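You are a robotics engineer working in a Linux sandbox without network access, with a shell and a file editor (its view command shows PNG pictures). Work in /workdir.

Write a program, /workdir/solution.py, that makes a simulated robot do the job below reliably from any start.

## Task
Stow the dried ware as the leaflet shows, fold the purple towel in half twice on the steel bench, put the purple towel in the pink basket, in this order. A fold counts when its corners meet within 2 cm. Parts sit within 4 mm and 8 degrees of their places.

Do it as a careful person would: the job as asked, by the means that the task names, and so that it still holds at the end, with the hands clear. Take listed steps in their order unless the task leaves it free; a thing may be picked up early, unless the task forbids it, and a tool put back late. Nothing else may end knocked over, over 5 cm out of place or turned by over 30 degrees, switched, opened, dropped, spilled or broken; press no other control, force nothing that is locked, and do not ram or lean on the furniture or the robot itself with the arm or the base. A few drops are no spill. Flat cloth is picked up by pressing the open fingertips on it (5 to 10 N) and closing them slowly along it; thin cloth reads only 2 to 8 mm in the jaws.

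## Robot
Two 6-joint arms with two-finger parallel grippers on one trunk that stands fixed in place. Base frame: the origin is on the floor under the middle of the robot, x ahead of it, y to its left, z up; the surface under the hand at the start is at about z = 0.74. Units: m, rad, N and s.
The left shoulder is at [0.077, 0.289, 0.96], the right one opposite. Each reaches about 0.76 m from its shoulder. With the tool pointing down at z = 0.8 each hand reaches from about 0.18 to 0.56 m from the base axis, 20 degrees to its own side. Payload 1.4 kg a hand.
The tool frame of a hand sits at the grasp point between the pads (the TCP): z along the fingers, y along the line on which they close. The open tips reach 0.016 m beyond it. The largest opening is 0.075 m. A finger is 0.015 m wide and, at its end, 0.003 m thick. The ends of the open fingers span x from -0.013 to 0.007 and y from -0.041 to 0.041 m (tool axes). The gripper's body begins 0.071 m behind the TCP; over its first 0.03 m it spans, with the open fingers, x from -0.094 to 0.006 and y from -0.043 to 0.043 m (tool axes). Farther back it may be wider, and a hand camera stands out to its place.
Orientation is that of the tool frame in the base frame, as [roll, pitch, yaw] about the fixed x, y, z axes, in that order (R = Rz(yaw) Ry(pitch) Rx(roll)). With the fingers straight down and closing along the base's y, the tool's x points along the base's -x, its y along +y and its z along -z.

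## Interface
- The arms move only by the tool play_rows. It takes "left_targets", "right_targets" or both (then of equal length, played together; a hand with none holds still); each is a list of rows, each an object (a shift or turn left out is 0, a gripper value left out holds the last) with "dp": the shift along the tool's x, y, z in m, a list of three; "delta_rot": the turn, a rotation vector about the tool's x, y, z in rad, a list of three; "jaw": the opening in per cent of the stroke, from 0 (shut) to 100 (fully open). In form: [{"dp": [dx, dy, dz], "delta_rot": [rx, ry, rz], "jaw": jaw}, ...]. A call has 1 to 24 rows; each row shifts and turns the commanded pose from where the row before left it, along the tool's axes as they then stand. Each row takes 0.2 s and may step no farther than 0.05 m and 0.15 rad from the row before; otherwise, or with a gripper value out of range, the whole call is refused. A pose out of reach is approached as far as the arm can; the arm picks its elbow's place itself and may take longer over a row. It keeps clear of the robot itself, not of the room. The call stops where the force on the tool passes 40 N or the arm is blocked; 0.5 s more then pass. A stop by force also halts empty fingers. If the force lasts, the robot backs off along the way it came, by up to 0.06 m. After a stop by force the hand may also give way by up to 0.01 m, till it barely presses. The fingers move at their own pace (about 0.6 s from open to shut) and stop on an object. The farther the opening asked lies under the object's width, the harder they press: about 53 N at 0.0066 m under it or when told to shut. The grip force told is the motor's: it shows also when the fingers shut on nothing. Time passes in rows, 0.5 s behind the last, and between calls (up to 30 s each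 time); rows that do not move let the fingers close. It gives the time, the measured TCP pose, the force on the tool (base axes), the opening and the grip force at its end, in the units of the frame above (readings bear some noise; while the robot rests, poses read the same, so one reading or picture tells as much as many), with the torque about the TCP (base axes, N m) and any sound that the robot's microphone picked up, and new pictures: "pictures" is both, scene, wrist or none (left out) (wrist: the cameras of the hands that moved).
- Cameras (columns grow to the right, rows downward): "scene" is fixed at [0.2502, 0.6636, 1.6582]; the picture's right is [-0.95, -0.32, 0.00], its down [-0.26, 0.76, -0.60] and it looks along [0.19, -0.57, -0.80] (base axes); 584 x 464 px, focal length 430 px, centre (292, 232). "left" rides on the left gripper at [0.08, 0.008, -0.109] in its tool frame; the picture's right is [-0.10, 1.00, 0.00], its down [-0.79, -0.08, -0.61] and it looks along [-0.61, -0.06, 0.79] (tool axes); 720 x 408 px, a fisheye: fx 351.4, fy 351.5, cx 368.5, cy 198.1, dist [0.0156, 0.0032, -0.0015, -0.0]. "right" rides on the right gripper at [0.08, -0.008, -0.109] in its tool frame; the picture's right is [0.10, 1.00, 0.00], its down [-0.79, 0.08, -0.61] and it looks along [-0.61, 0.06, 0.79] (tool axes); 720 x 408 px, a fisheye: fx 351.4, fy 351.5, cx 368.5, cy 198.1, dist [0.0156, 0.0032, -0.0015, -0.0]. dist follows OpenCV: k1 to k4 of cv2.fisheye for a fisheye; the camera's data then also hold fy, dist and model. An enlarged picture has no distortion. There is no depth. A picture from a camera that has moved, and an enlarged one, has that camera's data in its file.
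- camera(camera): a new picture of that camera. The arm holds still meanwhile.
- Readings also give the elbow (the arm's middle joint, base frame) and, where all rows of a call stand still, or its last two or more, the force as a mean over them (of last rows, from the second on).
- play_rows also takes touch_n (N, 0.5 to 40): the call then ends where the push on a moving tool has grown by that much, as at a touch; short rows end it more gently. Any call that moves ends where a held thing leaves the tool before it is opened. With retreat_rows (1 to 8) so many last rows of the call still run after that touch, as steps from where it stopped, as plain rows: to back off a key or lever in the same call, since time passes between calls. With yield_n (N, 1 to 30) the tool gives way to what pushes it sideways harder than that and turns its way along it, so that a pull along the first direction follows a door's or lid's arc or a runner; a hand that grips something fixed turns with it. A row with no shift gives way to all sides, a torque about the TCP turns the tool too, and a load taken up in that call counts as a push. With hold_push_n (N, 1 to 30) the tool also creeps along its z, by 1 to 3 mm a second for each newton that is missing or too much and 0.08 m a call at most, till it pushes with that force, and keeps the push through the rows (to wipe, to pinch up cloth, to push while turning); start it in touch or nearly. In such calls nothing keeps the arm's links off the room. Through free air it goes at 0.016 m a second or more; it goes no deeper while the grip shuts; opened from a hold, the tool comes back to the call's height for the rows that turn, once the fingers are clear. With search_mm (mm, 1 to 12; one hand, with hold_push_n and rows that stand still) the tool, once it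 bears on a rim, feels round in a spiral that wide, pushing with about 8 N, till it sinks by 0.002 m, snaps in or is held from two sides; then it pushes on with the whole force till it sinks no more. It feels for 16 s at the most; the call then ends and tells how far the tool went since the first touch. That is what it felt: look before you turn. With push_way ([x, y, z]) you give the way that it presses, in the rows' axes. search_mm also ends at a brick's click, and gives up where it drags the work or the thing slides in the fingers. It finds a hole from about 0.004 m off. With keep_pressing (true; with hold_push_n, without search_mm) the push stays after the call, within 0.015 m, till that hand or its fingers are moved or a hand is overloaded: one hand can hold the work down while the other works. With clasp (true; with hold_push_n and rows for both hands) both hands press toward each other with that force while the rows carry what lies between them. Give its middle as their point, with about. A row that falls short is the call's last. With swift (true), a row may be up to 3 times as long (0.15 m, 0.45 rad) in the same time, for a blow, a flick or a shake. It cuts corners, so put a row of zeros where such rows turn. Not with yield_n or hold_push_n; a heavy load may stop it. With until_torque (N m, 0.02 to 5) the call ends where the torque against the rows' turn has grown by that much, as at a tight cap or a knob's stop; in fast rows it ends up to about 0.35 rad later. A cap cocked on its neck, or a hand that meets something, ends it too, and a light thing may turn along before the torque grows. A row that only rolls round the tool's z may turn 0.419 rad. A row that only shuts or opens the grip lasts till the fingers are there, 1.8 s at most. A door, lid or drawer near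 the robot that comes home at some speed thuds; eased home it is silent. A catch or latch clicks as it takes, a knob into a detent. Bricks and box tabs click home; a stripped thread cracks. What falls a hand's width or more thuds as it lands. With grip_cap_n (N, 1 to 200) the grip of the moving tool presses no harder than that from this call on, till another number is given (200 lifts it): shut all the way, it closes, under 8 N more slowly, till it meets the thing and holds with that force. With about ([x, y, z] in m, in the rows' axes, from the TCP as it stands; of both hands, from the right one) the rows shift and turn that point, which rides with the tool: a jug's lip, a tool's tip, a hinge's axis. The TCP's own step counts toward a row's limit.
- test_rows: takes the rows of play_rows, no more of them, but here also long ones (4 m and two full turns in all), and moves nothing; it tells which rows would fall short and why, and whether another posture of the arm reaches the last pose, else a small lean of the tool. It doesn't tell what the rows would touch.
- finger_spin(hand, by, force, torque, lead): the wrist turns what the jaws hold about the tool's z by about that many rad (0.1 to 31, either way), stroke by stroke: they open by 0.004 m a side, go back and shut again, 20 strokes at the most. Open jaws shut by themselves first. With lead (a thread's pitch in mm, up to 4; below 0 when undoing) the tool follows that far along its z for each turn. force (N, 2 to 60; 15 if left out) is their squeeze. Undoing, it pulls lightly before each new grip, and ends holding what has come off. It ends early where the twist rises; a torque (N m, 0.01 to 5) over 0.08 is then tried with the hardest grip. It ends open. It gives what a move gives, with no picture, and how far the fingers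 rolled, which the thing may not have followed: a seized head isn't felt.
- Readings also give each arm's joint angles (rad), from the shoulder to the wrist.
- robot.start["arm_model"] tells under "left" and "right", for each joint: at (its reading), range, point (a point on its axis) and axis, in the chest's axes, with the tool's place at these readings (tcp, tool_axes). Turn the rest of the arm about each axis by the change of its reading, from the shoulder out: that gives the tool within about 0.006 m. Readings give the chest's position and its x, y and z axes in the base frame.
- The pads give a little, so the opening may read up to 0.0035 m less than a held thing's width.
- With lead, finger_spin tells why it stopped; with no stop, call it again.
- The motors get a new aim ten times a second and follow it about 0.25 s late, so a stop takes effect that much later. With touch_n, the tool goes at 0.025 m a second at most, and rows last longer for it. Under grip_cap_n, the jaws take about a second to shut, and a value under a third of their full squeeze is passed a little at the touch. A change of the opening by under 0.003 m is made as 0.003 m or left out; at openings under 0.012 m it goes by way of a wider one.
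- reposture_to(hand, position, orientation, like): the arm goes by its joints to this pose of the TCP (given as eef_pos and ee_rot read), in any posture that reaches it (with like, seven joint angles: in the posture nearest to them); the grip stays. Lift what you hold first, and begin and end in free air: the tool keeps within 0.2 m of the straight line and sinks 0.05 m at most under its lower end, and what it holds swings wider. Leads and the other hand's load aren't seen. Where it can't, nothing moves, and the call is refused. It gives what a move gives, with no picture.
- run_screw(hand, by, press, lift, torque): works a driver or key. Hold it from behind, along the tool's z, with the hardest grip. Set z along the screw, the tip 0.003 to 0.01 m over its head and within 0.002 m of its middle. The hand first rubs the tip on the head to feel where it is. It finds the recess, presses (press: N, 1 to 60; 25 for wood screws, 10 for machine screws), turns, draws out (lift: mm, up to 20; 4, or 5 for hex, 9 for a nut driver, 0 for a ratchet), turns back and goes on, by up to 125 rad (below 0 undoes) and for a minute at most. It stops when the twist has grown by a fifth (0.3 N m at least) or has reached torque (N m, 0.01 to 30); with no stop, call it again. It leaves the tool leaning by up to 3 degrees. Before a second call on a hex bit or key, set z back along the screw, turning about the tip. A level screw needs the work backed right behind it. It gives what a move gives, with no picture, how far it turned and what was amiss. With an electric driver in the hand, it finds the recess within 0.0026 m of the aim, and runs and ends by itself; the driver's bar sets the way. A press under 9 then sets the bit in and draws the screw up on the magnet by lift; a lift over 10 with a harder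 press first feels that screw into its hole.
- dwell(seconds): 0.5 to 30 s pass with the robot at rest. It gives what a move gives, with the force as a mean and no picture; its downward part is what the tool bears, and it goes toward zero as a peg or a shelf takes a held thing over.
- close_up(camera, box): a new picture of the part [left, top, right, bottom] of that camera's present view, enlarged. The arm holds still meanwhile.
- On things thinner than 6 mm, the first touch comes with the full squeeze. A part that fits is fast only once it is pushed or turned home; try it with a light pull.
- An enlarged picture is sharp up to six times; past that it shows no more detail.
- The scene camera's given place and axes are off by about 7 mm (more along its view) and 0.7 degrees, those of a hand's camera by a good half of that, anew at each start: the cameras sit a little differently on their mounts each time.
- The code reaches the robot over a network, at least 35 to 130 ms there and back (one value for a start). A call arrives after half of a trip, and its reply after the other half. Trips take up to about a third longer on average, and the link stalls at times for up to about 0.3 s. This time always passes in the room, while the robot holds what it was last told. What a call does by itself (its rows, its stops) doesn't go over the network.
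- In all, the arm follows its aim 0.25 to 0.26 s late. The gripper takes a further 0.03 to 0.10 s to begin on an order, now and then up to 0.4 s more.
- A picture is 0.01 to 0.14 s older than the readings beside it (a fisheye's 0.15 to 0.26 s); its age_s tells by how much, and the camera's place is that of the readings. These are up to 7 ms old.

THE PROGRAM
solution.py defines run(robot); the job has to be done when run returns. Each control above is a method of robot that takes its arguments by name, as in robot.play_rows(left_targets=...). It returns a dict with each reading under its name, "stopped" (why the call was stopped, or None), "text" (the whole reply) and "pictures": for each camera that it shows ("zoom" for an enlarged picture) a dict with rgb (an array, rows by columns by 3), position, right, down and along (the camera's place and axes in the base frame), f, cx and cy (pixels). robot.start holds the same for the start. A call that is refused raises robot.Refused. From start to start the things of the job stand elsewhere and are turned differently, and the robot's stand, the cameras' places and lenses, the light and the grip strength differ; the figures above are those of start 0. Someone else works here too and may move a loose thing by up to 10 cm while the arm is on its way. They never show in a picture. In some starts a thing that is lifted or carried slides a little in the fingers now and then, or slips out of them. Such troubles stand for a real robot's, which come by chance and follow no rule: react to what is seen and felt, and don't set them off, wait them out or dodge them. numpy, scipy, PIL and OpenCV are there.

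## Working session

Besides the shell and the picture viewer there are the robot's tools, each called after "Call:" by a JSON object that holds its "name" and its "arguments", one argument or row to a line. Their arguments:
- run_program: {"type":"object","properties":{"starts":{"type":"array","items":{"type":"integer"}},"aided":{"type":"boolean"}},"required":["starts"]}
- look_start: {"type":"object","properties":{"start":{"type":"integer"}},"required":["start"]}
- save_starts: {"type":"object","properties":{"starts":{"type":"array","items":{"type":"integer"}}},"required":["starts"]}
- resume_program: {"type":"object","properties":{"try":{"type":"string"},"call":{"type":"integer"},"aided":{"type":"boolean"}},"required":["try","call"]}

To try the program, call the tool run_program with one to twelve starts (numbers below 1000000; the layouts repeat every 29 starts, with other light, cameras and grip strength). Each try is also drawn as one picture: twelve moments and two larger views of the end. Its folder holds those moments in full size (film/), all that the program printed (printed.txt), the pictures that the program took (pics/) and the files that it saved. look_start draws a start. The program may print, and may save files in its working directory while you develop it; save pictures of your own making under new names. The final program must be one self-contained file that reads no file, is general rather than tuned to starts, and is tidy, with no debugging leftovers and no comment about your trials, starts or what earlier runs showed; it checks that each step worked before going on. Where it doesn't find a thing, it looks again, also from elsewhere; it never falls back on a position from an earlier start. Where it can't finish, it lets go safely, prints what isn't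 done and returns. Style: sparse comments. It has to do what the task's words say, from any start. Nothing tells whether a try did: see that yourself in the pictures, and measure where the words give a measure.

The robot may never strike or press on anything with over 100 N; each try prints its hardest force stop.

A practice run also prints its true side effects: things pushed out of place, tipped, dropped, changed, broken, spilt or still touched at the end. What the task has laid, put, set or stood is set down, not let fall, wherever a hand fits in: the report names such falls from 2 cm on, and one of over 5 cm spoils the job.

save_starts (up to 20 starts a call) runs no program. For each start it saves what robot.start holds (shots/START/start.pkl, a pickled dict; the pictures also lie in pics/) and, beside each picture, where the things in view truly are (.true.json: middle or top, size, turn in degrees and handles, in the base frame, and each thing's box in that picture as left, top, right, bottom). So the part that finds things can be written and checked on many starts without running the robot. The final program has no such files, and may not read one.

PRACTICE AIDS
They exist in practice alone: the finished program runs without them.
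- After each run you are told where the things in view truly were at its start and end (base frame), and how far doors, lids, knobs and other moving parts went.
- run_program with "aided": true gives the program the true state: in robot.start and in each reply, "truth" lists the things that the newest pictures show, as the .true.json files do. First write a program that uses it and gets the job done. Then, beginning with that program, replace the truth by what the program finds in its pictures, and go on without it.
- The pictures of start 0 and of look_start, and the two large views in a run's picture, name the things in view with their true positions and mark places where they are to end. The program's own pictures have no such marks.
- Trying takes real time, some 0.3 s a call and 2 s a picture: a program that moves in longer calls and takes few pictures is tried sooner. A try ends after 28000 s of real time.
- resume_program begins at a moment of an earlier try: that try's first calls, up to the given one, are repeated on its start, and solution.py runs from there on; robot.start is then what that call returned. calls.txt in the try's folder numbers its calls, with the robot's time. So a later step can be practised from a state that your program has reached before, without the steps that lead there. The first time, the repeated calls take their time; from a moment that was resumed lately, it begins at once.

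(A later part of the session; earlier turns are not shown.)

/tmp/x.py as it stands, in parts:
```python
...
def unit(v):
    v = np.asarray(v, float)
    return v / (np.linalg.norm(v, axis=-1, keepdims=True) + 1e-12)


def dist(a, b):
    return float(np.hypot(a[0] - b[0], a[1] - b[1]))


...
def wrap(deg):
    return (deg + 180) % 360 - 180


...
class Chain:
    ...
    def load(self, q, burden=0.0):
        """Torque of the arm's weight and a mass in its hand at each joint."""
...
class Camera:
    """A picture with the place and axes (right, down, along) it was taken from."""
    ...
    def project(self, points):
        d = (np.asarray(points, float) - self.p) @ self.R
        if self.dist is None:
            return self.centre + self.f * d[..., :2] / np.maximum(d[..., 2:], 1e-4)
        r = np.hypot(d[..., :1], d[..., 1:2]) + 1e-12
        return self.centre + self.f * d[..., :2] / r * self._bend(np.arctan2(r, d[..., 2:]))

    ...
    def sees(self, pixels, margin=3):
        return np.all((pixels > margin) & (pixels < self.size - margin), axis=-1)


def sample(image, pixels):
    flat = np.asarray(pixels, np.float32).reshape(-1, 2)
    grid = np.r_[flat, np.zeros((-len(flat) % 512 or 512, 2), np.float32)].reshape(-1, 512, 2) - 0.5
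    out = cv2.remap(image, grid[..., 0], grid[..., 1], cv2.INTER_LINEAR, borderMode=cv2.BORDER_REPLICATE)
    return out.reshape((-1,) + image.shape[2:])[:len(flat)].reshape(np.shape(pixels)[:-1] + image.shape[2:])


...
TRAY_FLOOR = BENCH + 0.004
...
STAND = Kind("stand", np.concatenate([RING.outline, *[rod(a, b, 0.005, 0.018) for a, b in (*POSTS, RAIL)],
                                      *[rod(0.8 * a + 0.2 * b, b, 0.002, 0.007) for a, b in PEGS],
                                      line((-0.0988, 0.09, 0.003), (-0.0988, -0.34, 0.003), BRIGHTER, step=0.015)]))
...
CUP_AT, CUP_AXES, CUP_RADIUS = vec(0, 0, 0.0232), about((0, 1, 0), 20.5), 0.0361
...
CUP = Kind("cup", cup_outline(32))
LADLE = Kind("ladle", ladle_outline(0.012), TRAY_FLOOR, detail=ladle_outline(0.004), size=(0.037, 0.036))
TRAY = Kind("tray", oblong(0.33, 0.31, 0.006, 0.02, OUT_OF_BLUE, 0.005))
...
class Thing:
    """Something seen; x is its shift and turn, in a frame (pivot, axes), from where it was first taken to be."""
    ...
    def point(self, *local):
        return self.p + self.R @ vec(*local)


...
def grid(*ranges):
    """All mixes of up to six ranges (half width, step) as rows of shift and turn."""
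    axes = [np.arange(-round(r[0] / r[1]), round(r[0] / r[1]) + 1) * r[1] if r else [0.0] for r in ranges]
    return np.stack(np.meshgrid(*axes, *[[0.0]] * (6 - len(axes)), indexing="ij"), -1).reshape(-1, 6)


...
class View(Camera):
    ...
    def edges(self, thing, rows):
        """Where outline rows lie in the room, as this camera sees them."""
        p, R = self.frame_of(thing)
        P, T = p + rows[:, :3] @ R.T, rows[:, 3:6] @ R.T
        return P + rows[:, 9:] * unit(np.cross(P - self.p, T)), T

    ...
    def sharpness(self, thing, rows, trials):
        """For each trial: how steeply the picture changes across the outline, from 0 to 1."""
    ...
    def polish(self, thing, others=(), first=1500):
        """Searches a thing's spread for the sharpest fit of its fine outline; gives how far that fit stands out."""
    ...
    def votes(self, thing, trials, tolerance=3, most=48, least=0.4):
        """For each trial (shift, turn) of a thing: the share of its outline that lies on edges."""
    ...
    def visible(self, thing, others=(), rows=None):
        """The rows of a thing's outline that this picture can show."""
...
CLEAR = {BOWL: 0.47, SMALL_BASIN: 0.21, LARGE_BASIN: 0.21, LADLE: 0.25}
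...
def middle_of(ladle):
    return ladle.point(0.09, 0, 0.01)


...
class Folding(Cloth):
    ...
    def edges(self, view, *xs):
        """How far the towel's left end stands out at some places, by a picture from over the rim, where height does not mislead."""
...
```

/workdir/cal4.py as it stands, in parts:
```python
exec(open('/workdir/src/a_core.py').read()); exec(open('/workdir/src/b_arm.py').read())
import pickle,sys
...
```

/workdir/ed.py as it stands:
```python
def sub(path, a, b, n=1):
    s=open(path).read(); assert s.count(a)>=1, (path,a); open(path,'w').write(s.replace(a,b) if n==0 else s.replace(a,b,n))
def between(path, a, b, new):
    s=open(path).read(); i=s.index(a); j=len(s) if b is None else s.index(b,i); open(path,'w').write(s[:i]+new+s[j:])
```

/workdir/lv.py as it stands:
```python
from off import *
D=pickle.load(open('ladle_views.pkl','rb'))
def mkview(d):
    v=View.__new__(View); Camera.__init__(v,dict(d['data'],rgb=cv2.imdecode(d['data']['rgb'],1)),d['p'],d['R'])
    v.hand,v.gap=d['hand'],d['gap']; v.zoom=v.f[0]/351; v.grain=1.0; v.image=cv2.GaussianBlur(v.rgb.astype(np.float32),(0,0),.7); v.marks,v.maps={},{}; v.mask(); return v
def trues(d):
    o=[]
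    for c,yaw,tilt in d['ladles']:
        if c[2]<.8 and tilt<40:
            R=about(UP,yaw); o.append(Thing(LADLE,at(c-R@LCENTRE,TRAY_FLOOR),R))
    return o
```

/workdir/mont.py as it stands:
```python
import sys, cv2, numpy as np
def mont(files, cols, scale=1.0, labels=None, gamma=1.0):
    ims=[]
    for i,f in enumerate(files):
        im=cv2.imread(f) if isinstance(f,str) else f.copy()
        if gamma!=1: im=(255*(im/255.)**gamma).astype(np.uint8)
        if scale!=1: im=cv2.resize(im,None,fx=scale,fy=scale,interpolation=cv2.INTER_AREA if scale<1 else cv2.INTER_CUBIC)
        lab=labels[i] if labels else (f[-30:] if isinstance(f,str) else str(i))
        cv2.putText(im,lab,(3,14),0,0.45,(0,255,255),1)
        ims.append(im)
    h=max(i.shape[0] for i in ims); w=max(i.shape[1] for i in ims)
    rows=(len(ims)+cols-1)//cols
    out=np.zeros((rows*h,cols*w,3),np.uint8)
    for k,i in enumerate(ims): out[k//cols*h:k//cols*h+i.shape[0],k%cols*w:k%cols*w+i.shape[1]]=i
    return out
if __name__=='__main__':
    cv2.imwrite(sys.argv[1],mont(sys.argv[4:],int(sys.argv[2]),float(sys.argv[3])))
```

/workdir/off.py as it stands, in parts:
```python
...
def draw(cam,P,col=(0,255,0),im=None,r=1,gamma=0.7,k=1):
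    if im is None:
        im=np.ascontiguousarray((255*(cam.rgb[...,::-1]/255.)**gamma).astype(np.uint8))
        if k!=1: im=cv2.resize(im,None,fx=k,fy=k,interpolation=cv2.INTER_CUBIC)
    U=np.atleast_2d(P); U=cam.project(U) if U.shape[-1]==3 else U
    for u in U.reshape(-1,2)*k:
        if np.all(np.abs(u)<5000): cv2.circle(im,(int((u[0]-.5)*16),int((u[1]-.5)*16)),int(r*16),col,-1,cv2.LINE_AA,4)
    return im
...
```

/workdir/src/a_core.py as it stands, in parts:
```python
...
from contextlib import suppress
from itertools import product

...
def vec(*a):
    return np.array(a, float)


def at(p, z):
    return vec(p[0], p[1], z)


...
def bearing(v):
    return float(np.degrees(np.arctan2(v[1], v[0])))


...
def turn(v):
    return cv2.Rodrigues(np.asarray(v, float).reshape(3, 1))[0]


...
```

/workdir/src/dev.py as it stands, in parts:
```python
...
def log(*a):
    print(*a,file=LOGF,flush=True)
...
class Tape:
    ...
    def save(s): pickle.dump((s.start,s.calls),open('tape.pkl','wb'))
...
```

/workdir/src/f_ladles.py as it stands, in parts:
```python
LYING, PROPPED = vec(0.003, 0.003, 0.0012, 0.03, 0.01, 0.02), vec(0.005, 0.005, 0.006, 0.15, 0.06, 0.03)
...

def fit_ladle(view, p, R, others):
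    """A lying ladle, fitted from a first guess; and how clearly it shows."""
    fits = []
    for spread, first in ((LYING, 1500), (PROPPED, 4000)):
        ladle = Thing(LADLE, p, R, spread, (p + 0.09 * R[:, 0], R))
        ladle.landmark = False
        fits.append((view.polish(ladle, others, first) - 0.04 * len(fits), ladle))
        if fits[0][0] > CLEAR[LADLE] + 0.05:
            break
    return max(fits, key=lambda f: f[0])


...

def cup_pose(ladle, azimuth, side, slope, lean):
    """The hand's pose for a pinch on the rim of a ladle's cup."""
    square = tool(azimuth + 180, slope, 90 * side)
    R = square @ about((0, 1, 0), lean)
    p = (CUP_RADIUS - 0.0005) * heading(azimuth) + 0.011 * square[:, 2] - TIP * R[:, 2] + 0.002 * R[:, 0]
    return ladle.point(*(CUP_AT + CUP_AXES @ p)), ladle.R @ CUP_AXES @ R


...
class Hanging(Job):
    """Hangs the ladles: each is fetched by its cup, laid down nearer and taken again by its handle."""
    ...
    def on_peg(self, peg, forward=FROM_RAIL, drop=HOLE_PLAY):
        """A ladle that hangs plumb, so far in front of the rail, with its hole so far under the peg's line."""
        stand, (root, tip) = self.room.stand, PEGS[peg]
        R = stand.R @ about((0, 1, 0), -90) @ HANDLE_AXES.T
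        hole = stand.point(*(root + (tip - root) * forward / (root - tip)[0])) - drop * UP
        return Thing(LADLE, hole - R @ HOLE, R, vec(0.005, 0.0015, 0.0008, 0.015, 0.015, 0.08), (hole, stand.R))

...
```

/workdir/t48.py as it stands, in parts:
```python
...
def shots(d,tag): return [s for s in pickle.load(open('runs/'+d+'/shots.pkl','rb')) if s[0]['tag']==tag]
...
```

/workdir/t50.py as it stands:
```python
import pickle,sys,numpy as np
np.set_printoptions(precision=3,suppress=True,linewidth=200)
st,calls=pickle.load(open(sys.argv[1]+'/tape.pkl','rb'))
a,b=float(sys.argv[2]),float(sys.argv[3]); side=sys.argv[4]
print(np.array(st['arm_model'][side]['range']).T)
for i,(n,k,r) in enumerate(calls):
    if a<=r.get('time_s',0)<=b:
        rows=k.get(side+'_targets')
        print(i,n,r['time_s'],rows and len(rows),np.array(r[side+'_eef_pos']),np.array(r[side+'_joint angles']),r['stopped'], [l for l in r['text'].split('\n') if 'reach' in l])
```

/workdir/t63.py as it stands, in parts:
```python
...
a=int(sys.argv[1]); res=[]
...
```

```bash
cd /workdir && cat > t64.py <<'E'
from lv import *
C=pickle.load(open('/tmp/c0.pkl','rb'))+pickle.load(open('/tmp/c1.pkl','rb'))
def parts(v,l):
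    rows=v.visible(l,(),l.kind.detail); cup=np.linalg.norm(rows[:,:3]-CUP_AT,axis=1)<CUP_RADIUS+.0008; cup&=np.abs((rows[:,:3]-CUP_AT)@CUP_AXES[:,2])<1e-4
    around=np.r_[np.zeros((1,6)),np.random.default_rng(0).normal(size=(100,6))*(.008,.008,.008,0,0,0)]; o=[]
    for m in (cup,~cup&(rows[:,0]<.17)&(rows[:,1]>0),~cup&(rows[:,0]<.17)&(rows[:,1]<0),~cup&(rows[:,0]>=.17)):
        if m.sum()<5: o.append(np.nan); continue
        s=v.sharpness(l,rows[m],around); o.append(s[0]-np.median(s[1:]))
    return o
def shine(v,l):
    g=grid((.03,.003),(.03,.003))[:,:3]; g=g[np.linalg.norm(g,axis=1)<.031]
    u=v.project(l.p+(CUP_AT+g@CUP_AXES.T)@l.R.T); ok=v.sees(u)&(sample(v.room,u)>0)
    if ok.sum()<20: return np.nan,np.nan
    lv=np.log(v.image+15).mean(-1); gr=np.hypot(cv2.Sobel(lv,-1,1,0),cv2.Sobel(lv,-1,0,1))/8
    return sample(lv,u[ok]).std(),np.median(sample(gr,u[ok]))
R=[]
for k,F in sorted(C,key=lambda c:c[0]):
    d=D[k]; v=mkview(d); T=trues(d)
    for clear,vis,p,Rr,sc,vs in F:
        if clear<.17: continue
        l=Thing(LADLE,p,Rr); good=any(dist(t.p,p)<.012 and dist(middle_of(t),middle_of(l))<.012 for t in T); half=any(dist(t.p,p)<.02 for t in T)
        R.append((k,2 if good else 1 if half else 0,clear,vis,l.tilt,sc,vs,*parts(v,l),*shine(v,l),np.linalg.norm(v.p-middle_of(l)),*p[:2]))
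R=np.array(R); np.save('/tmp/R.npy',R)
np.set_printoptions(precision=2)
print('clear vis tilt cupvote vote cup left right end std grad dist')
for g in (2,1,0):
    X=R[R[:,1]==g][:,2:-2]; print(g,len(X)); print(np.nanpercentile(X,[0,5,25,50,75,95,100],axis=0))
X=R[(R[:,1]<2)&(R[:,2]*np.minimum(1,R[:,3]/.7)>.24)]
for x in X[np.argsort(-X[:,2])][:40]: print(D[int(x[0])]['run'][-3:],D[int(x[0])]['i'],x[1:])
E
python3 t64.py
```

```text
clear vis tilt cupvote vote cup left right end std grad dist
2 135
[[0.17 0.58 0.03 0.62 0.66 0.13 0.07 0.02 0.05 0.29 0.03 0.24]
 [0.22 0.69 0.2  0.73 0.78 0.22 0.11 0.19 0.16 0.35 0.06 0.25]
 [0.29 0.95 0.45 0.81 0.82 0.26 0.18 0.29 0.26 0.39 0.08 0.28]
 [0.35 1.   0.78 0.84 0.85 0.3  0.38 0.37 0.32 0.4  0.09 0.29]
 [0.38 1.   1.18 0.86 0.86 0.33 0.48 0.43 0.4  0.42 0.1  0.32]
 [0.41 1.   2.21 0.88 0.87 0.35 0.58 0.56 0.47 0.45 0.11 0.43]
 [0.44 1.   3.37 0.88 0.88 0.38 0.65 0.67 0.53 0.48 0.13 0.44]]
1 4
[[ 0.18  0.78  1.47  0.72  0.68  0.12  0.15  0.17  0.12  0.28  0.09  0.29]
 [ 0.18  0.81  1.57  0.72  0.69  0.13  0.17  0.19  0.12  0.29  0.09  0.3 ]
 [ 0.18  0.89  1.97  0.72  0.72  0.16  0.22  0.24  0.14  0.33  0.1   0.35]
 [ 0.18  0.96  3.73  0.73  0.75  0.17  0.27  0.26  0.16  0.36  0.1   0.39]
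 [ 0.21  1.    8.81  0.75  0.78  0.19  0.32  0.33  0.18  0.38  0.11  0.41]
 [ 0.25  1.   17.18  0.76  0.82  0.23  0.4   0.49  0.18  0.39  0.14  0.42]
 [ 0.26  1.   19.27  0.77  0.83  0.24  0.42  0.53  0.19  0.4   0.15  0.42]]
0 161
[[ 0.17  0.32  0.35  0.41  0.34 -0.   -0.09 -0.06 -0.03  0.01  0.    0.28]
 [ 0.17  0.55  1.79  0.44  0.44  0.03  0.08  0.07  0.13  0.06  0.    0.29]
 [ 0.18  0.72 14.13  0.51  0.51  0.06  0.22  0.25  0.21  0.15  0.01  0.34]
 [ 0.2   0.88 23.74  0.57  0.56  0.13  0.32  0.31  0.27  0.18  0.02  0.37]
 [ 0.24  1.   30.99  0.68  0.64  0.17  0.38  0.39  0.33  0.25  0.06  0.4 ]
 [ 0.31  1.   38.86  0.79  0.75  0.27  0.53  0.49  0.43  0.36  0.13  0.46]
 [ 0.43  1.   45.35  0.9   0.85  0.5   0.63  0.64  0.51  0.54  0.18  0.51]]
148 284 [ 0.    0.43  0.94 35.52  0.56  0.62  0.2   0.6   0.58  0.36  0.2   0.09  0.37  0.53 -0.33]
148 411 [ 0.    0.38  0.88 31.73  0.5   0.54  0.04  0.63  0.51  0.4   0.12  0.03  0.37  0.53 -0.35]
146 396 [ 0.    0.38  0.92 38.86  0.49  0.52  0.11  0.41  0.47  0.39  0.16  0.07  0.38  0.52 -0.34]
143 368 [ 0.    0.36  0.49  6.26  0.74  0.64  0.5    nan   nan  0.27  0.05  0.16  0.49  0.83 -0.16]
148 411 [ 0.    0.36  0.72 39.93  0.51  0.56  0.12  0.31  0.3   0.46  0.24  0.02  0.38  0.57 -0.55]
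151 359 [ 0.    0.36  0.86 37.36  0.61  0.51  0.17  0.38  0.38  0.34  0.24  0.03  0.41  0.56 -0.39]
145 419 [ 0.    0.34  1.   35.86  0.47  0.51  0.06  0.59  0.59  0.35  0.14  0.03  0.34  0.47 -0.39]
151 472 [ 0.    0.31  0.75 35.97  0.6   0.54  0.14  0.4   0.39  0.37  0.23  0.01  0.41  0.57 -0.39]
133 406 [ 0.    0.29  1.   39.53  0.46  0.53  0.09  0.46  0.36  0.4   0.19  0.06  0.37  0.47 -0.35]
150 391 [ 0.    0.29  0.92 31.83  0.48  0.5   0.06  0.54  0.45  0.34  0.12  0.04  0.36  0.48 -0.44]
133 333 [ 0.    0.28  0.91 13.08  0.85  0.76  0.19  0.44  0.64  0.21  0.43  0.12  0.32  0.68 -0.62]
147 373 [ 0.    0.28  0.85 36.71  0.47  0.49  0.16  0.27  0.44  0.3   0.24  0.01  0.33  0.52 -0.52]
151 472 [ 0.    0.27  0.72  6.59  0.51  0.61  0.3   0.42  0.32  0.19  0.18  0.03  0.4   0.58 -0.33]
147 373 [ 0.    0.27  1.   33.21  0.51  0.56  0.1   0.58  0.41  0.31  0.11  0.01  0.35  0.49 -0.35]
147 373 [ 0.    0.27  0.82 32.53  0.45  0.62  0.22  0.44  0.53  0.3   0.25  0.01  0.35  0.55 -0.34]
150 376 [ 0.    0.27  1.   26.58  0.67  0.51  0.23  0.36  0.38  0.3   0.28  0.08  0.31  0.67 -0.52]
151 359 [ 0.    0.26  0.71  7.62  0.51  0.64  0.21  0.37  0.33  0.21  0.2   0.01  0.4   0.58 -0.33]
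152 350 [ 0.    0.26  0.86 11.7   0.79  0.78  0.24  0.27  0.36  0.27  0.36  0.07  0.29  0.31 -0.6 ]
141 451 [ 1.    0.26  1.    2.14  0.72  0.73  0.12  0.42  0.53  0.14  0.37  0.09  0.29  0.69 -0.64]
151 425 [ 0.    0.26  0.69 29.42  0.52  0.53  0.18  0.35  0.45  0.3   0.24  0.01  0.38  0.57 -0.39]
148 284 [ 0.    0.25  0.72 22.67  0.62  0.75  0.2   0.2   0.31  0.27  0.09  0.02  0.38  0.59 -0.36]
151 359 [ 0.    0.25  0.75 23.56  0.5   0.59  0.16  0.36  0.32  0.39  0.16  0.01  0.4   0.6  -0.55]
148 397 [ 0.    0.25  1.   28.65  0.7   0.55  0.23  0.05  0.04  0.44  0.09  0.07  0.31  0.72 -0.52]
151 359 [ 0.    0.25  0.75 23.59  0.56  0.58  0.16  0.33  0.28  0.38  0.16  0.01  0.42  0.61 -0.56]
148 366 [ 0.    0.25  0.8  30.37  0.45  0.68  0.19  0.3   0.4   0.28  0.2   0.01  0.36  0.59 -0.36]
143 372 [ 0.    0.25  0.69 16.02  0.44  0.56  0.08  0.37  0.29   nan  0.11  0.03  0.42  0.54 -0.39]
148 366 [ 0.    0.25  0.72 31.14  0.57  0.67  0.2   0.31  0.43  0.3   0.22  0.01  0.35  0.6  -0.36]
151 425 [ 0.    0.25  0.82 26.82  0.53  0.58  0.14  0.35  0.43  0.3   0.19  0.01  0.38  0.58 -0.33]
148 411 [ 0.    0.25  0.72 25.54  0.53  0.73  0.21  0.2   0.28  0.29  0.23  0.03  0.39  0.6  -0.36]
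153 297 [ 0.    0.24  0.78 22.16  0.67  0.64  0.05  0.29  0.35  0.23  0.15  0.01  0.35  0.71 -0.61]
141 565 [ 0.    0.24  1.   30.01  0.76  0.58  0.26  0.13  0.1   0.31  0.13  0.13  0.38  0.74 -0.57]
```

```bash
cd /workdir && cat > t65.py <<'E'
from off import *
ims=[];lab=[]
for run in sys.argv[1:]:
    S=pickle.load(open(f'runs/{run}/shots.pkl','rb'))
    for grp in S[-1:]:
        d=grp[0]; cam=Camera(dict(d['data'],rgb=cv2.imdecode(d['data']['rgb'],1)),d['p'],d['R']); u=cam.project(d['truth'].mean(0)); x,y=int(u[0]),int(u[1])
        im=cv2.copyMakeBorder(cam.rgb[...,::-1],100,100,100,100,0)[y+100-50:y+100+50,x+100-60:x+100+60][::-1,::-1]
        im=(255*(im/255.)**.6).astype(np.uint8)
        ims.append(cv2.resize(im,None,fx=3,fy=3,interpolation=cv2.INTER_CUBIC)); lab.append(run[-3:]+' '+d['tag'])
cv2.imwrite('v/a.png',mont(ims,4,1,lab))
E
python3 t65.py 085_start1{42,44,45,46,47,48,50,53}; grep -A40 "box" runs/085_start147/log.txt | grep -E "REL|CYC|GAPS" | tail -42 | cut -c1-150
```

```text
   REL rim err -0.8 yaw 0/0.2 at -1
   REL edge [2.7 1.4] [399. 357.]
   GAPS AD(1 4 9) BC(-5 -3 15)
   REL true A(412 -256 3) B(418 13 18) C(413 10 33) D(413 -252 12)
   REL rim err -0.9 yaw 0/0.2 at -1
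   REL edge [12.7 13.9] [402. 360.]
   REL before A(53 -256 3) B(59 13 18) C(54 10 33) D(54 -252 12)
   REL rim err -1.1 yaw 0/0.2 at -1
   REL in [0.4 8.8 6.1] [-0.4  1.7  2.6]
   REL rim err 3.9 yaw 0/0.2 at -6
   REL shut A(53 -256 3) B(58 13 18) C(54 10 34) D(54 -252 12)
   REL gap 3.4 [ 2.   0.1 18.9]
   REL hung A(66 82 28) B(55 113 294) C(62 80 307) D(58 65 32)
   REL laid A(66 27 11) B(58 -171 105) C(61 -188 110) D(66 15 8)
   REL true A(427 32 10) B(418 -18 92) C(423 -31 104) D(427 20 8)
   REL rim err -0.6 yaw 0/0.2 at -6
   REL edge [27.3 27. ] [407. 387.]
   REL depth 12.6 13.7
   REL tips A(56 12 7) B(52 17 15) C(54 15 29) D(55 -1 6)
   GAPS AB(-1 3 5) AC(1 2 16) AD(-1 -13 -1) BC(2 -1 11) BD(0 -16 -6) CD(-2 -15 -17)
   REL true A(428 31 7) B(427 34 12) C(429 33 23) D(427 18 6)
   REL rim err -1.1 yaw 0/0.3 at -6
   REL edge [32.6 33.8] [414. 389.]
   GAPS AB(2 -1 3) AC(2 -7 13) AD(1 -11 -8) BC(0 -6 10) BD(-1 -10 -11) CD(-1 -4 -21)
   REL true A(425 10 21) B(427 9 24) C(427 3 34) D(426 -1 13)
   REL rim err -2.1 yaw 0/0.3 at -5
   REL edge [7.1 6.8] [414. 389.]
   GAPS AB(4 -1 4) AC(5 -8 15) AD(2 -10 -6) BC(1 -7 11) BD(-2 -9 -10) CD(-3 -2 -21)
   REL true A(424 15 21) B(428 14 25) C(429 7 36) D(426 5 15)
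   REL rim err -1.9 yaw 0/0.3 at -5
   REL edge [11.1  9.3] [416. 391.]
CYC before B(4 -1 4) C(5 -8 15) D(2 -10 -6) top 36 MAX 21
   REL before A(32 15 21) B(36 14 25) C(37 7 36) D(34 5 15)
   REL rim err -1.8 yaw 0/0.3 at -5
   REL in [ 1.2 -5.5  6.1] [-1.3  5.9  4.3]
   REL rim err -9.3 yaw 0/0.3 at -9
   REL shut A(31 5 24) B(36 4 26) C(36 -2 35) D(32 -3 15)
   REL gap 4.6 [  1.4 -13.6  17.7]
CYC up     B(4 -1 2) C(5 -7 11) D(0 -6 -10) top 204 MAX 22 0.0046
   REL down A(-50 55 30) B(-49 61 32) C(-38 64 40) D(-46 54 11)
   REL left A(-60 52 9) B(-60 58 10) C(-58 64 23) D(-50 55 5)
CYC after  B(6 0 1) C(12 -2 14) D(3 -10 -4) top 38 MAX 22
```

View /workdir/v/a.png

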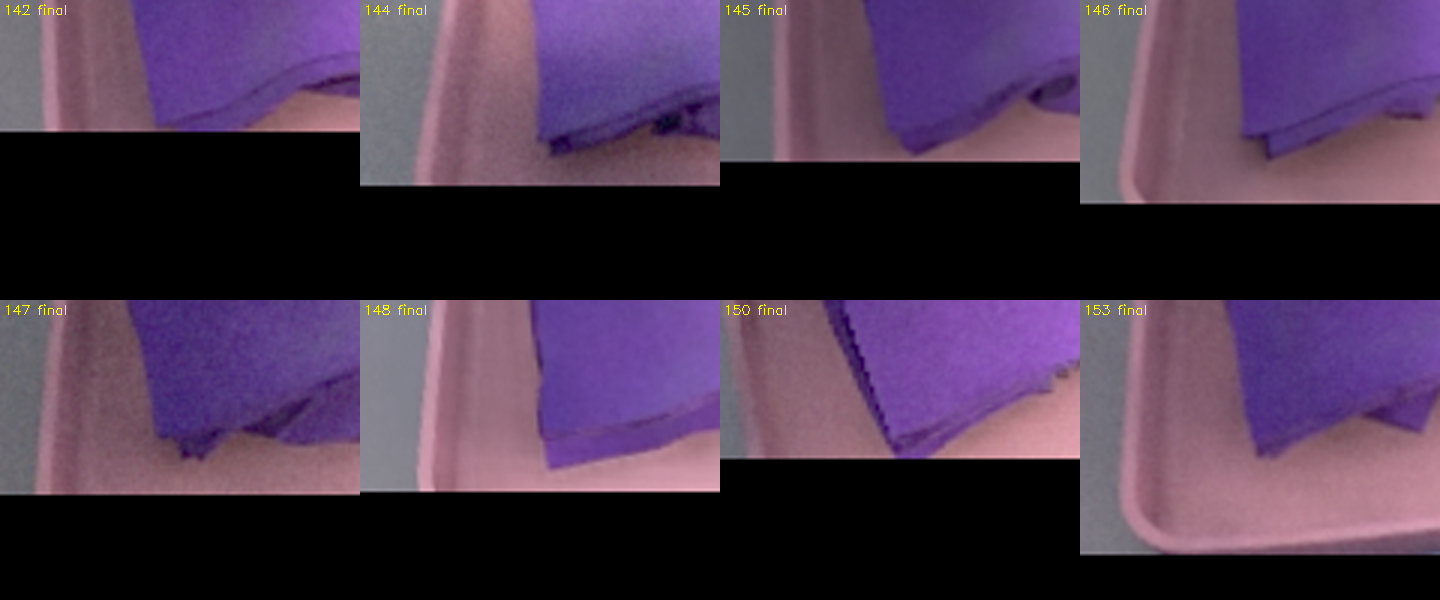

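```bash
cd /workdir && cat ed.py && cp src/f_ladles.py old_f_ladles_085.py && python3 - <<'E'
from ed import *
f='src/f_ladles.py'
s=open(f).read()
a=s.index('def fit_ladle('); b=s.index('def cup_pose(')
new='''def gleam(view, p):
    """How much the shade varies within the cup of a ladle at p: polished steel mirrors the room."""
    disc = grid((0.028, 0.002), (0.028, 0.002))[:, :3]
    u = view.project(p + CUP_AT + disc[np.linalg.norm(disc, axis=1) < 0.029])
    seen = view.sees(u) & (sample(view.room, u) > 0)
    return np.log(sample(view.image, u[seen]) + 15).mean(1).std() if seen.mean() > 0.5 else 0.0


def fit_ladle(view, p, R, others):
    """A lying ladle, fitted from a first guess; and how clearly it shows."""
    fits = []
    for spread, first in ((LYING, 1500), (PROPPED, 4000)):
        ladle = Thing(LADLE, p, R, spread, (p + 0.09 * R[:, 0], R))
        ladle.landmark = False
        fits.append(((view.polish(ladle, others, first) - 0.04 * len(fits)) * (ladle.tilt < 15), ladle))
        if fits[0][0] > CLEAR[LADLE] + 0.05:
            break
    return max(fits, key=lambda f: f[0])


def find_cups(view, around, span):
    """Places within span where a gleaming cup may lie, the clearest first."""
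    probe = Thing(CUP, at(around, TRAY_FLOOR))
    trials = grid((span, 0.005), (span, 0.005))
    trials = trials[view.sees(view.project(probe.p + CUP_AT + trials[:, :3]), -20)]
    trials = (trials[:, None] + np.arange(6)[:, None] * vec(0, 0, 0, 0, 0, np.pi / 3)).reshape(-1, 6)
    score, places = view.votes(probe, trials, 3, 32, 0.6) if len(trials) else vec(0), probe.p + trials[:, :3]
    while score.max() > 0.55:
        cup = places[score.argmax()]
        score[np.linalg.norm(places - cup, axis=1) < 0.012] = 0
        if gleam(view, cup) > 0.25:
            yield cup


def find_ladles(view, around, span, others=()):
    """The ladles that lie face up within span of a place: first their cups, then the way their handles point."""
    turns, found = grid((0.004, 0.004), (0.004, 0.004), None, None, None, (np.pi, 0.015)), []
    for cup in islice(find_cups(view, around, span), 20):
        if all(dist(cup, ladle.p) > 0.045 or clear < CLEAR[LADLE] + 0.05 for clear, ladle in found):
            score = view.votes(Thing(LADLE, cup), turns, 3, 80, 0.7)
            if score.max() > 0.64:
                clear, ladle = fit_ladle(view, cup + turns[score.argmax(), :3], turn(turns[score.argmax(), 3:]), others)
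                found.append((clear * min(1, len(view.visible(ladle, others)) / len(ladle.outline) / 0.7), ladle))
    found.sort(key=lambda f: -f[0])
    log('   ladles', np.round([f[0] for f in found], 2))
    found = [ladle for clear, ladle in found if clear > CLEAR[LADLE] - 0.04]
    return [a for i, a in enumerate(found) if all(min(dist(a.p, b.p), 2 * dist(middle_of(a), middle_of(b))) > 0.05 for b in found[:i])]


'''
open(f,'w').write(s[:a]+new+s[b:])
s=open('src/a_core.py').read().replace('from itertools import product','from itertools import islice, product'); open('src/a_core.py','w').write(s)
E
cat > t66.py <<'E'
from lv import *
import time
a=int(sys.argv[1]); t0=time.time(); n=miss=fp=hit=0
for k,d in enumerate(D):
    if k%2!=a or d['gap']<.07 or (len(sys.argv)>2 and d['run'][-3:] not in sys.argv[2:]): continue
    v=mkview(d); ray=v.hand[1]@vec(-np.sin(np.radians(18)),0,np.cos(np.radians(18))); place=v.p+ray*.29
    F=find_ladles(v,place,.2); T=trues(d); n+=1
    ok=lambda t,l:dist(t.p,l.p)<.012 and dist(middle_of(t),middle_of(l))<.012
    for t in T:
        vis=len(v.visible(t))/len(t.outline); dd=np.linalg.norm(v.p-middle_of(t))
        if any(ok(t,l) for l in F): hit+=1
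        elif vis>.75 and dd<.36: miss+=1; print('MISS',k,d['run'],d['i'],'%.1f %.2f'%(vis,dd),t.p,'gleam %.2f'%gleam(v,t.p),flush=True)
    for l in F:
        if not any(ok(t,l) for t in T): fp+=1; print('FALSE',k,d['run'],d['i'],l.p,round(bearing(l.R[:,0])),'tilt %.0f'%l.tilt,'%.2f'%fit_ladle(v,l.p,l.R,())[0],[(t.p[:2].round(3).tolist(),round(bearing(t.R[:,0]))) for t in T],flush=True)
print(n,'hit',hit,'miss',miss,'false',fp,time.time()-t0)
E
(python3 t66.py 0 & python3 t66.py 1; wait)
```

```text
def sub(path, a, b, n=1):
    s=open(path).read(); assert s.count(a)>=1, (path,a); open(path,'w').write(s.replace(a,b) if n==0 else s.replace(a,b,n))
def between(path, a, b, new):
    s=open(path).read(); i=s.index(a); j=len(s) if b is None else s.index(b,i); open(path,'w').write(s[:i]+new+s[j:])
MISS 143 085_start143 362 0.8 0.31 [ 0.7589 -0.4313  0.744 ] gleam 0.00
MISS 16 083_start133 333 1.0 0.28 [ 0.6267 -0.5995  0.744 ] gleam 0.38
MISS 16 083_start133 333 1.0 0.31 [ 0.6859 -0.3806  0.744 ] gleam 0.37
FALSE 16 083_start133 333 [ 0.6577 -0.6118  0.7652] 84 tilt 9 0.34 [([0.627, -0.6], 89), ([0.686, -0.381], -91)]
FALSE 16 083_start133 333 [ 0.7257 -0.3827  0.7577] -88 tilt 7 0.26 [([0.627, -0.6], 89), ([0.686, -0.381], -91)]
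FALSE 62 083_start137 317 [ 0.7326 -0.6711  0.7301] 85 tilt 12 0.23 [([0.632, -0.424], -90), ([0.688, -0.645], 90), ([0.744, -0.424], -90)]
MISS 66 083_start137 369 0.9 0.26 [ 0.6883 -0.6447  0.744 ] gleam 0.41
FALSE 245 085_start151 457 [ 0.7252 -0.3279  0.7568] -82 tilt 3 0.28 [([0.746, -0.327], -86)]
49 hit 63 miss 1 false 1 259.72301268577576
MISS 118 083_start141 565 1.0 0.34 [ 0.7463 -0.4267  0.744 ] gleam 0.39
MISS 136 085_start143 309 1.0 0.30 [ 0.6957 -0.6505  0.744 ] gleam 0.39
MISS 140 085_start143 356 1.0 0.30 [ 0.6956 -0.6503  0.744 ] gleam 0.38
FALSE 146 085_start143 368 [ 0.8262 -0.1573  0.7564] -8 tilt 6 0.39 [([0.696, -0.65], 88), ([0.759, -0.431], -92)]
98 hit 132 miss 6 false 4 449.8700249195099
```

```bash
cd /workdir && cat > t67.py <<'E'
from lv import *
ims=[];lab=[]
for k in map(int,sys.argv[1:]):
    d=D[k]; v=mkview(d); st=Thing(STAND,*d['stand'])
    im=draw(v,np.zeros((0,2)))
    for t in trues(d): draw(v,v.edges(t,t.kind.detail)[0],(0,255,0),im,.7)
    draw(v,v.edges(st,st.outline)[0],(0,0,255),im,1)
    for p,R in d['trays']: t=Thing(TRAY,p,R); draw(v,v.edges(t,t.outline)[0],(0,0,255),im,1)
    ims.append(np.ascontiguousarray(im[::-1,::-1])); lab.append('%d %s %d %s'%(k,d['run'],d['i'],d['marks']))
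cv2.imwrite('v/a.png',mont(ims,2,1,lab))
E
python3 t67.py 16 62 66 118 140 146 245 136
```

```text
(no output)
```

View /workdir/v/a.png

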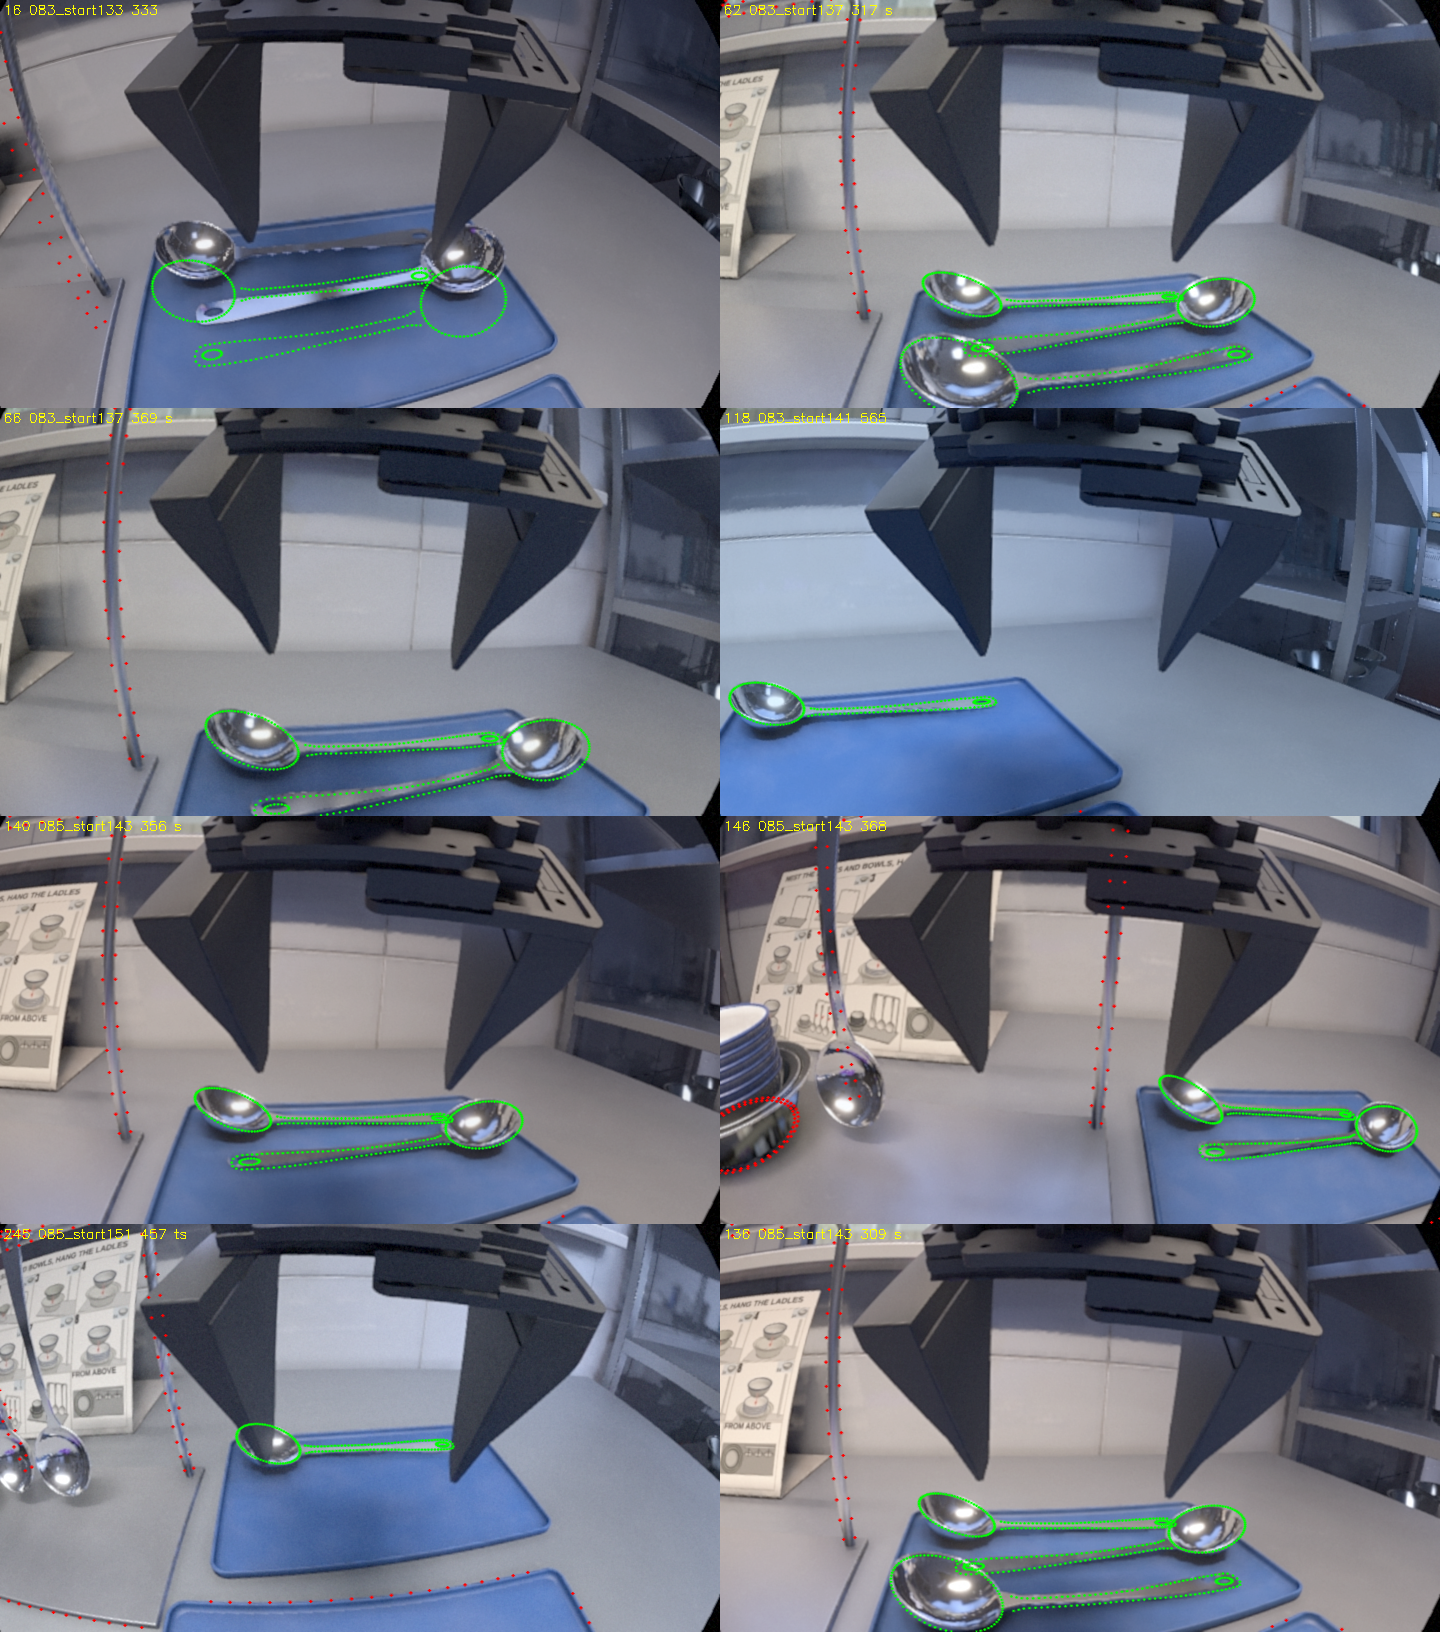

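```bash
cd /workdir && python3 - <<'E'
from ed import *
f='src/f_ladles.py'
between(f,'def find_ladles(','def cup_pose(','''def find_ladles(view, around, span, others=(), hung=()):
    """The ladles that lie face up within span of a place: first their cups, then the way their handles point."""
    turns, found = grid((0.004, 0.004), (0.004, 0.004), None, None, None, (np.pi, 0.015)), []
    for cup in islice(find_cups(view, around, span), 20):
        if any(np.linalg.norm(np.cross(ladle.point(*CUP_AT) - view.p, unit(cup + CUP_AT - view.p))) < 0.04 for ladle in hung):
            continue
        score = view.votes(Thing(LADLE, cup), turns, 3, 80, 0.7)
        for _ in range(3):
            if score.max() < 0.64 or any(dist(cup, ladle.p) < 0.045 and clear > CLEAR[LADLE] + 0.05 for clear, ladle in found):
                break
            best = turns[score.argmax()]
            score[np.abs(wrap(np.degrees(turns[:, 5] - best[5]))) < 5] = 0
            clear, ladle = fit_ladle(view, cup + best[:3], turn(best[3:]), others)
            found.append((clear * min(1, len(view.visible(ladle, others)) / len(ladle.outline) / 0.7), ladle))
    found.sort(key=lambda f: -f[0])
    log('   ladles', np.round([f[0] for f in found], 2))
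    found = [ladle for clear, ladle in found if clear > CLEAR[LADLE] - 0.04]
    return [a for i, a in enumerate(found) if all(min(dist(a.p, b.p), 2 * dist(middle_of(a), middle_of(b))) > 0.05 for b in found[:i])]


''')
sub(f,'- 0.04 * len(fits)) * (ladle.tilt','- 0.07 * len(fits)) * (ladle.tilt')
sub('t66.py','F=find_ladles(v,place,.2)','''H=Hanging.__new__(Hanging); H.room=type('R',(),dict(stand=Thing(STAND,*d['stand']))); F=find_ladles(v,place,.2,(),[H.on_peg(i) for i in range(3)])''')
sub('t66.py',"if k%2!=a or","if (k//2+k//12)%2!=a or")
E
(python3 t66.py 0 & python3 t66.py 1; wait); python3 t50.py runs/083_start133 0 2000 right | awk '$1>=328 && $1<=336' | cut -c1-200; grep -A3 -B3 "ladles" runs/083_start133/log.txt | sed -n 14,40p | cut -c1-150
```

```text
MISS 16 083_start133 333 1.0 0.28 [ 0.6267 -0.5995  0.744 ] gleam 0.38
MISS 16 083_start133 333 1.0 0.31 [ 0.6859 -0.3806  0.744 ] gleam 0.37
FALSE 16 083_start133 333 [ 0.6652 -0.6152  0.7592] 87 tilt 11 0.35 [([0.627, -0.6], 89), ([0.686, -0.381], -91)]
FALSE 16 083_start133 333 [ 0.7586 -0.376   0.7436] -79 tilt 6 0.21 [([0.627, -0.6], 89), ([0.686, -0.381], -91)]
MISS 118 083_start141 565 1.0 0.34 [ 0.7463 -0.4267  0.744 ] gleam 0.39
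MISS 136 085_start143 309 1.0 0.30 [ 0.6957 -0.6505  0.744 ] gleam 0.39
MISS 143 085_start143 362 0.8 0.31 [ 0.7589 -0.4313  0.744 ] gleam 0.00
FALSE 245 085_start151 457 [ 0.7247 -0.3267  0.7578] -83 tilt 2 0.28 [([0.746, -0.327], -86)]
72 hit 96 miss 3 false 2 516.6855044364929
75 hit 102 miss 2 false 1 539.6133861541748
   open [0.2 0.7 1.4] [ 1.6  0.7 -0.2] (45 -138 155|0,75)
   rack s [0.71 0.3 ] [-0.08  0.04  0.02  0.05  0.01  0.01]
   peg 0 [[0.4873, 0.0338], [0.4669, 0.0351], [0.4648, 0.0335]] x 41.2 (40 -138 155|1,72)
   ladles [0.32 0.22 0.19 0.18 0.17 0.16 0.15 0.14 0.1  0.09]
fetch (90, -1, 35, 0) [ 0.3496 -0.5696  0.744 ] 70 559.6
   recheck 0.21 [-12.8  -4.9 -27.6] tilt 14.1 err[ 19. -23.   1.] yaw 89/86 tilt 20/14
   AGAIN it is not where it was
   ladles [0.42 0.31 0.15 0.13 0.13 0.13 0.11 0.09 0.08 0.08]
fetch (135, -1, 35, -20) [ 0.3496 -0.5696  0.744 ] 70 583.8
   recheck 0.35 [ 1.4  0.1 -0.7] tilt 0.7 err[-6.  1. -0.] yaw 89/89 tilt 20/20
   lifted 0.0025 (634 -508 779) yaw 88 tilt 20
   laid 0.0025 [-0.1 -0.2  1.4] (383 -480 754) yaw 68 tilt 20
   ladles [0.4  0.19 0.15 0.13 0.13 0.13 0.12 0.09 0.09 0.06]
take 0 616.2
   recheck 0.51 [-0.9  1.3 -0.1] tilt 1.1 err[-10.  -0.  -0.] yaw 70/69 tilt 20/21
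   down [-1.9 -1.1  1. ] [-0.7  2.6 14.7]
--
   open [ 2.3 -0.5  4.9] [-0.2 -0.4 -0.5] (41 -138 155|1,73) (48 -217 155|0,76)
   rack s [0.76 0.3 ] [ 0.05  0.05  0.02  0.09 -0.05  0.01]
   peg 1 [[0.488, 0.0331], [0.465, 0.0344], [0.4663, 0.0329]] x 41.9 (41 -138 155|1,73) (41 -218 155|2,73)
   ladles [0.34 0.18 0.18 0.18 0.15 0.12 0.09 0.09 0.08 0.06]
fetch (-90, -1, 35, 0) [ 0.4185 -0.4034  0.744 ] -115 675.9
   recheck 0.35 [-4.1 -1.1  0.2] tilt 1.0 err[-10.   0.   1.] yaw -91/-90 tilt 20/20
   lifted 0.0036 (683 -469 776) yaw -96 tilt 21
   laid 0.0036 [-1.4  0.9  5.5] (384 -478 753) yaw -120 tilt 20
   ladles [0.41 0.19 0.15 0.15 0.15 0.14 0.11 0.1  0.1  0.08]
take 0 714.1Traceback (most recent call last):
  File "/workdir/t50.py", line 9, in <module>
    print(i,n,r['time_s'],rows and len(rows),np.array(r[side+'_eef_pos']),np.array(r[side+'_joint angles']),r['stopped'], [l for l in r['text'].split('\n') if 'reach' in l])
              ~^^^^^^^^^^
KeyError: 'time_s'
```

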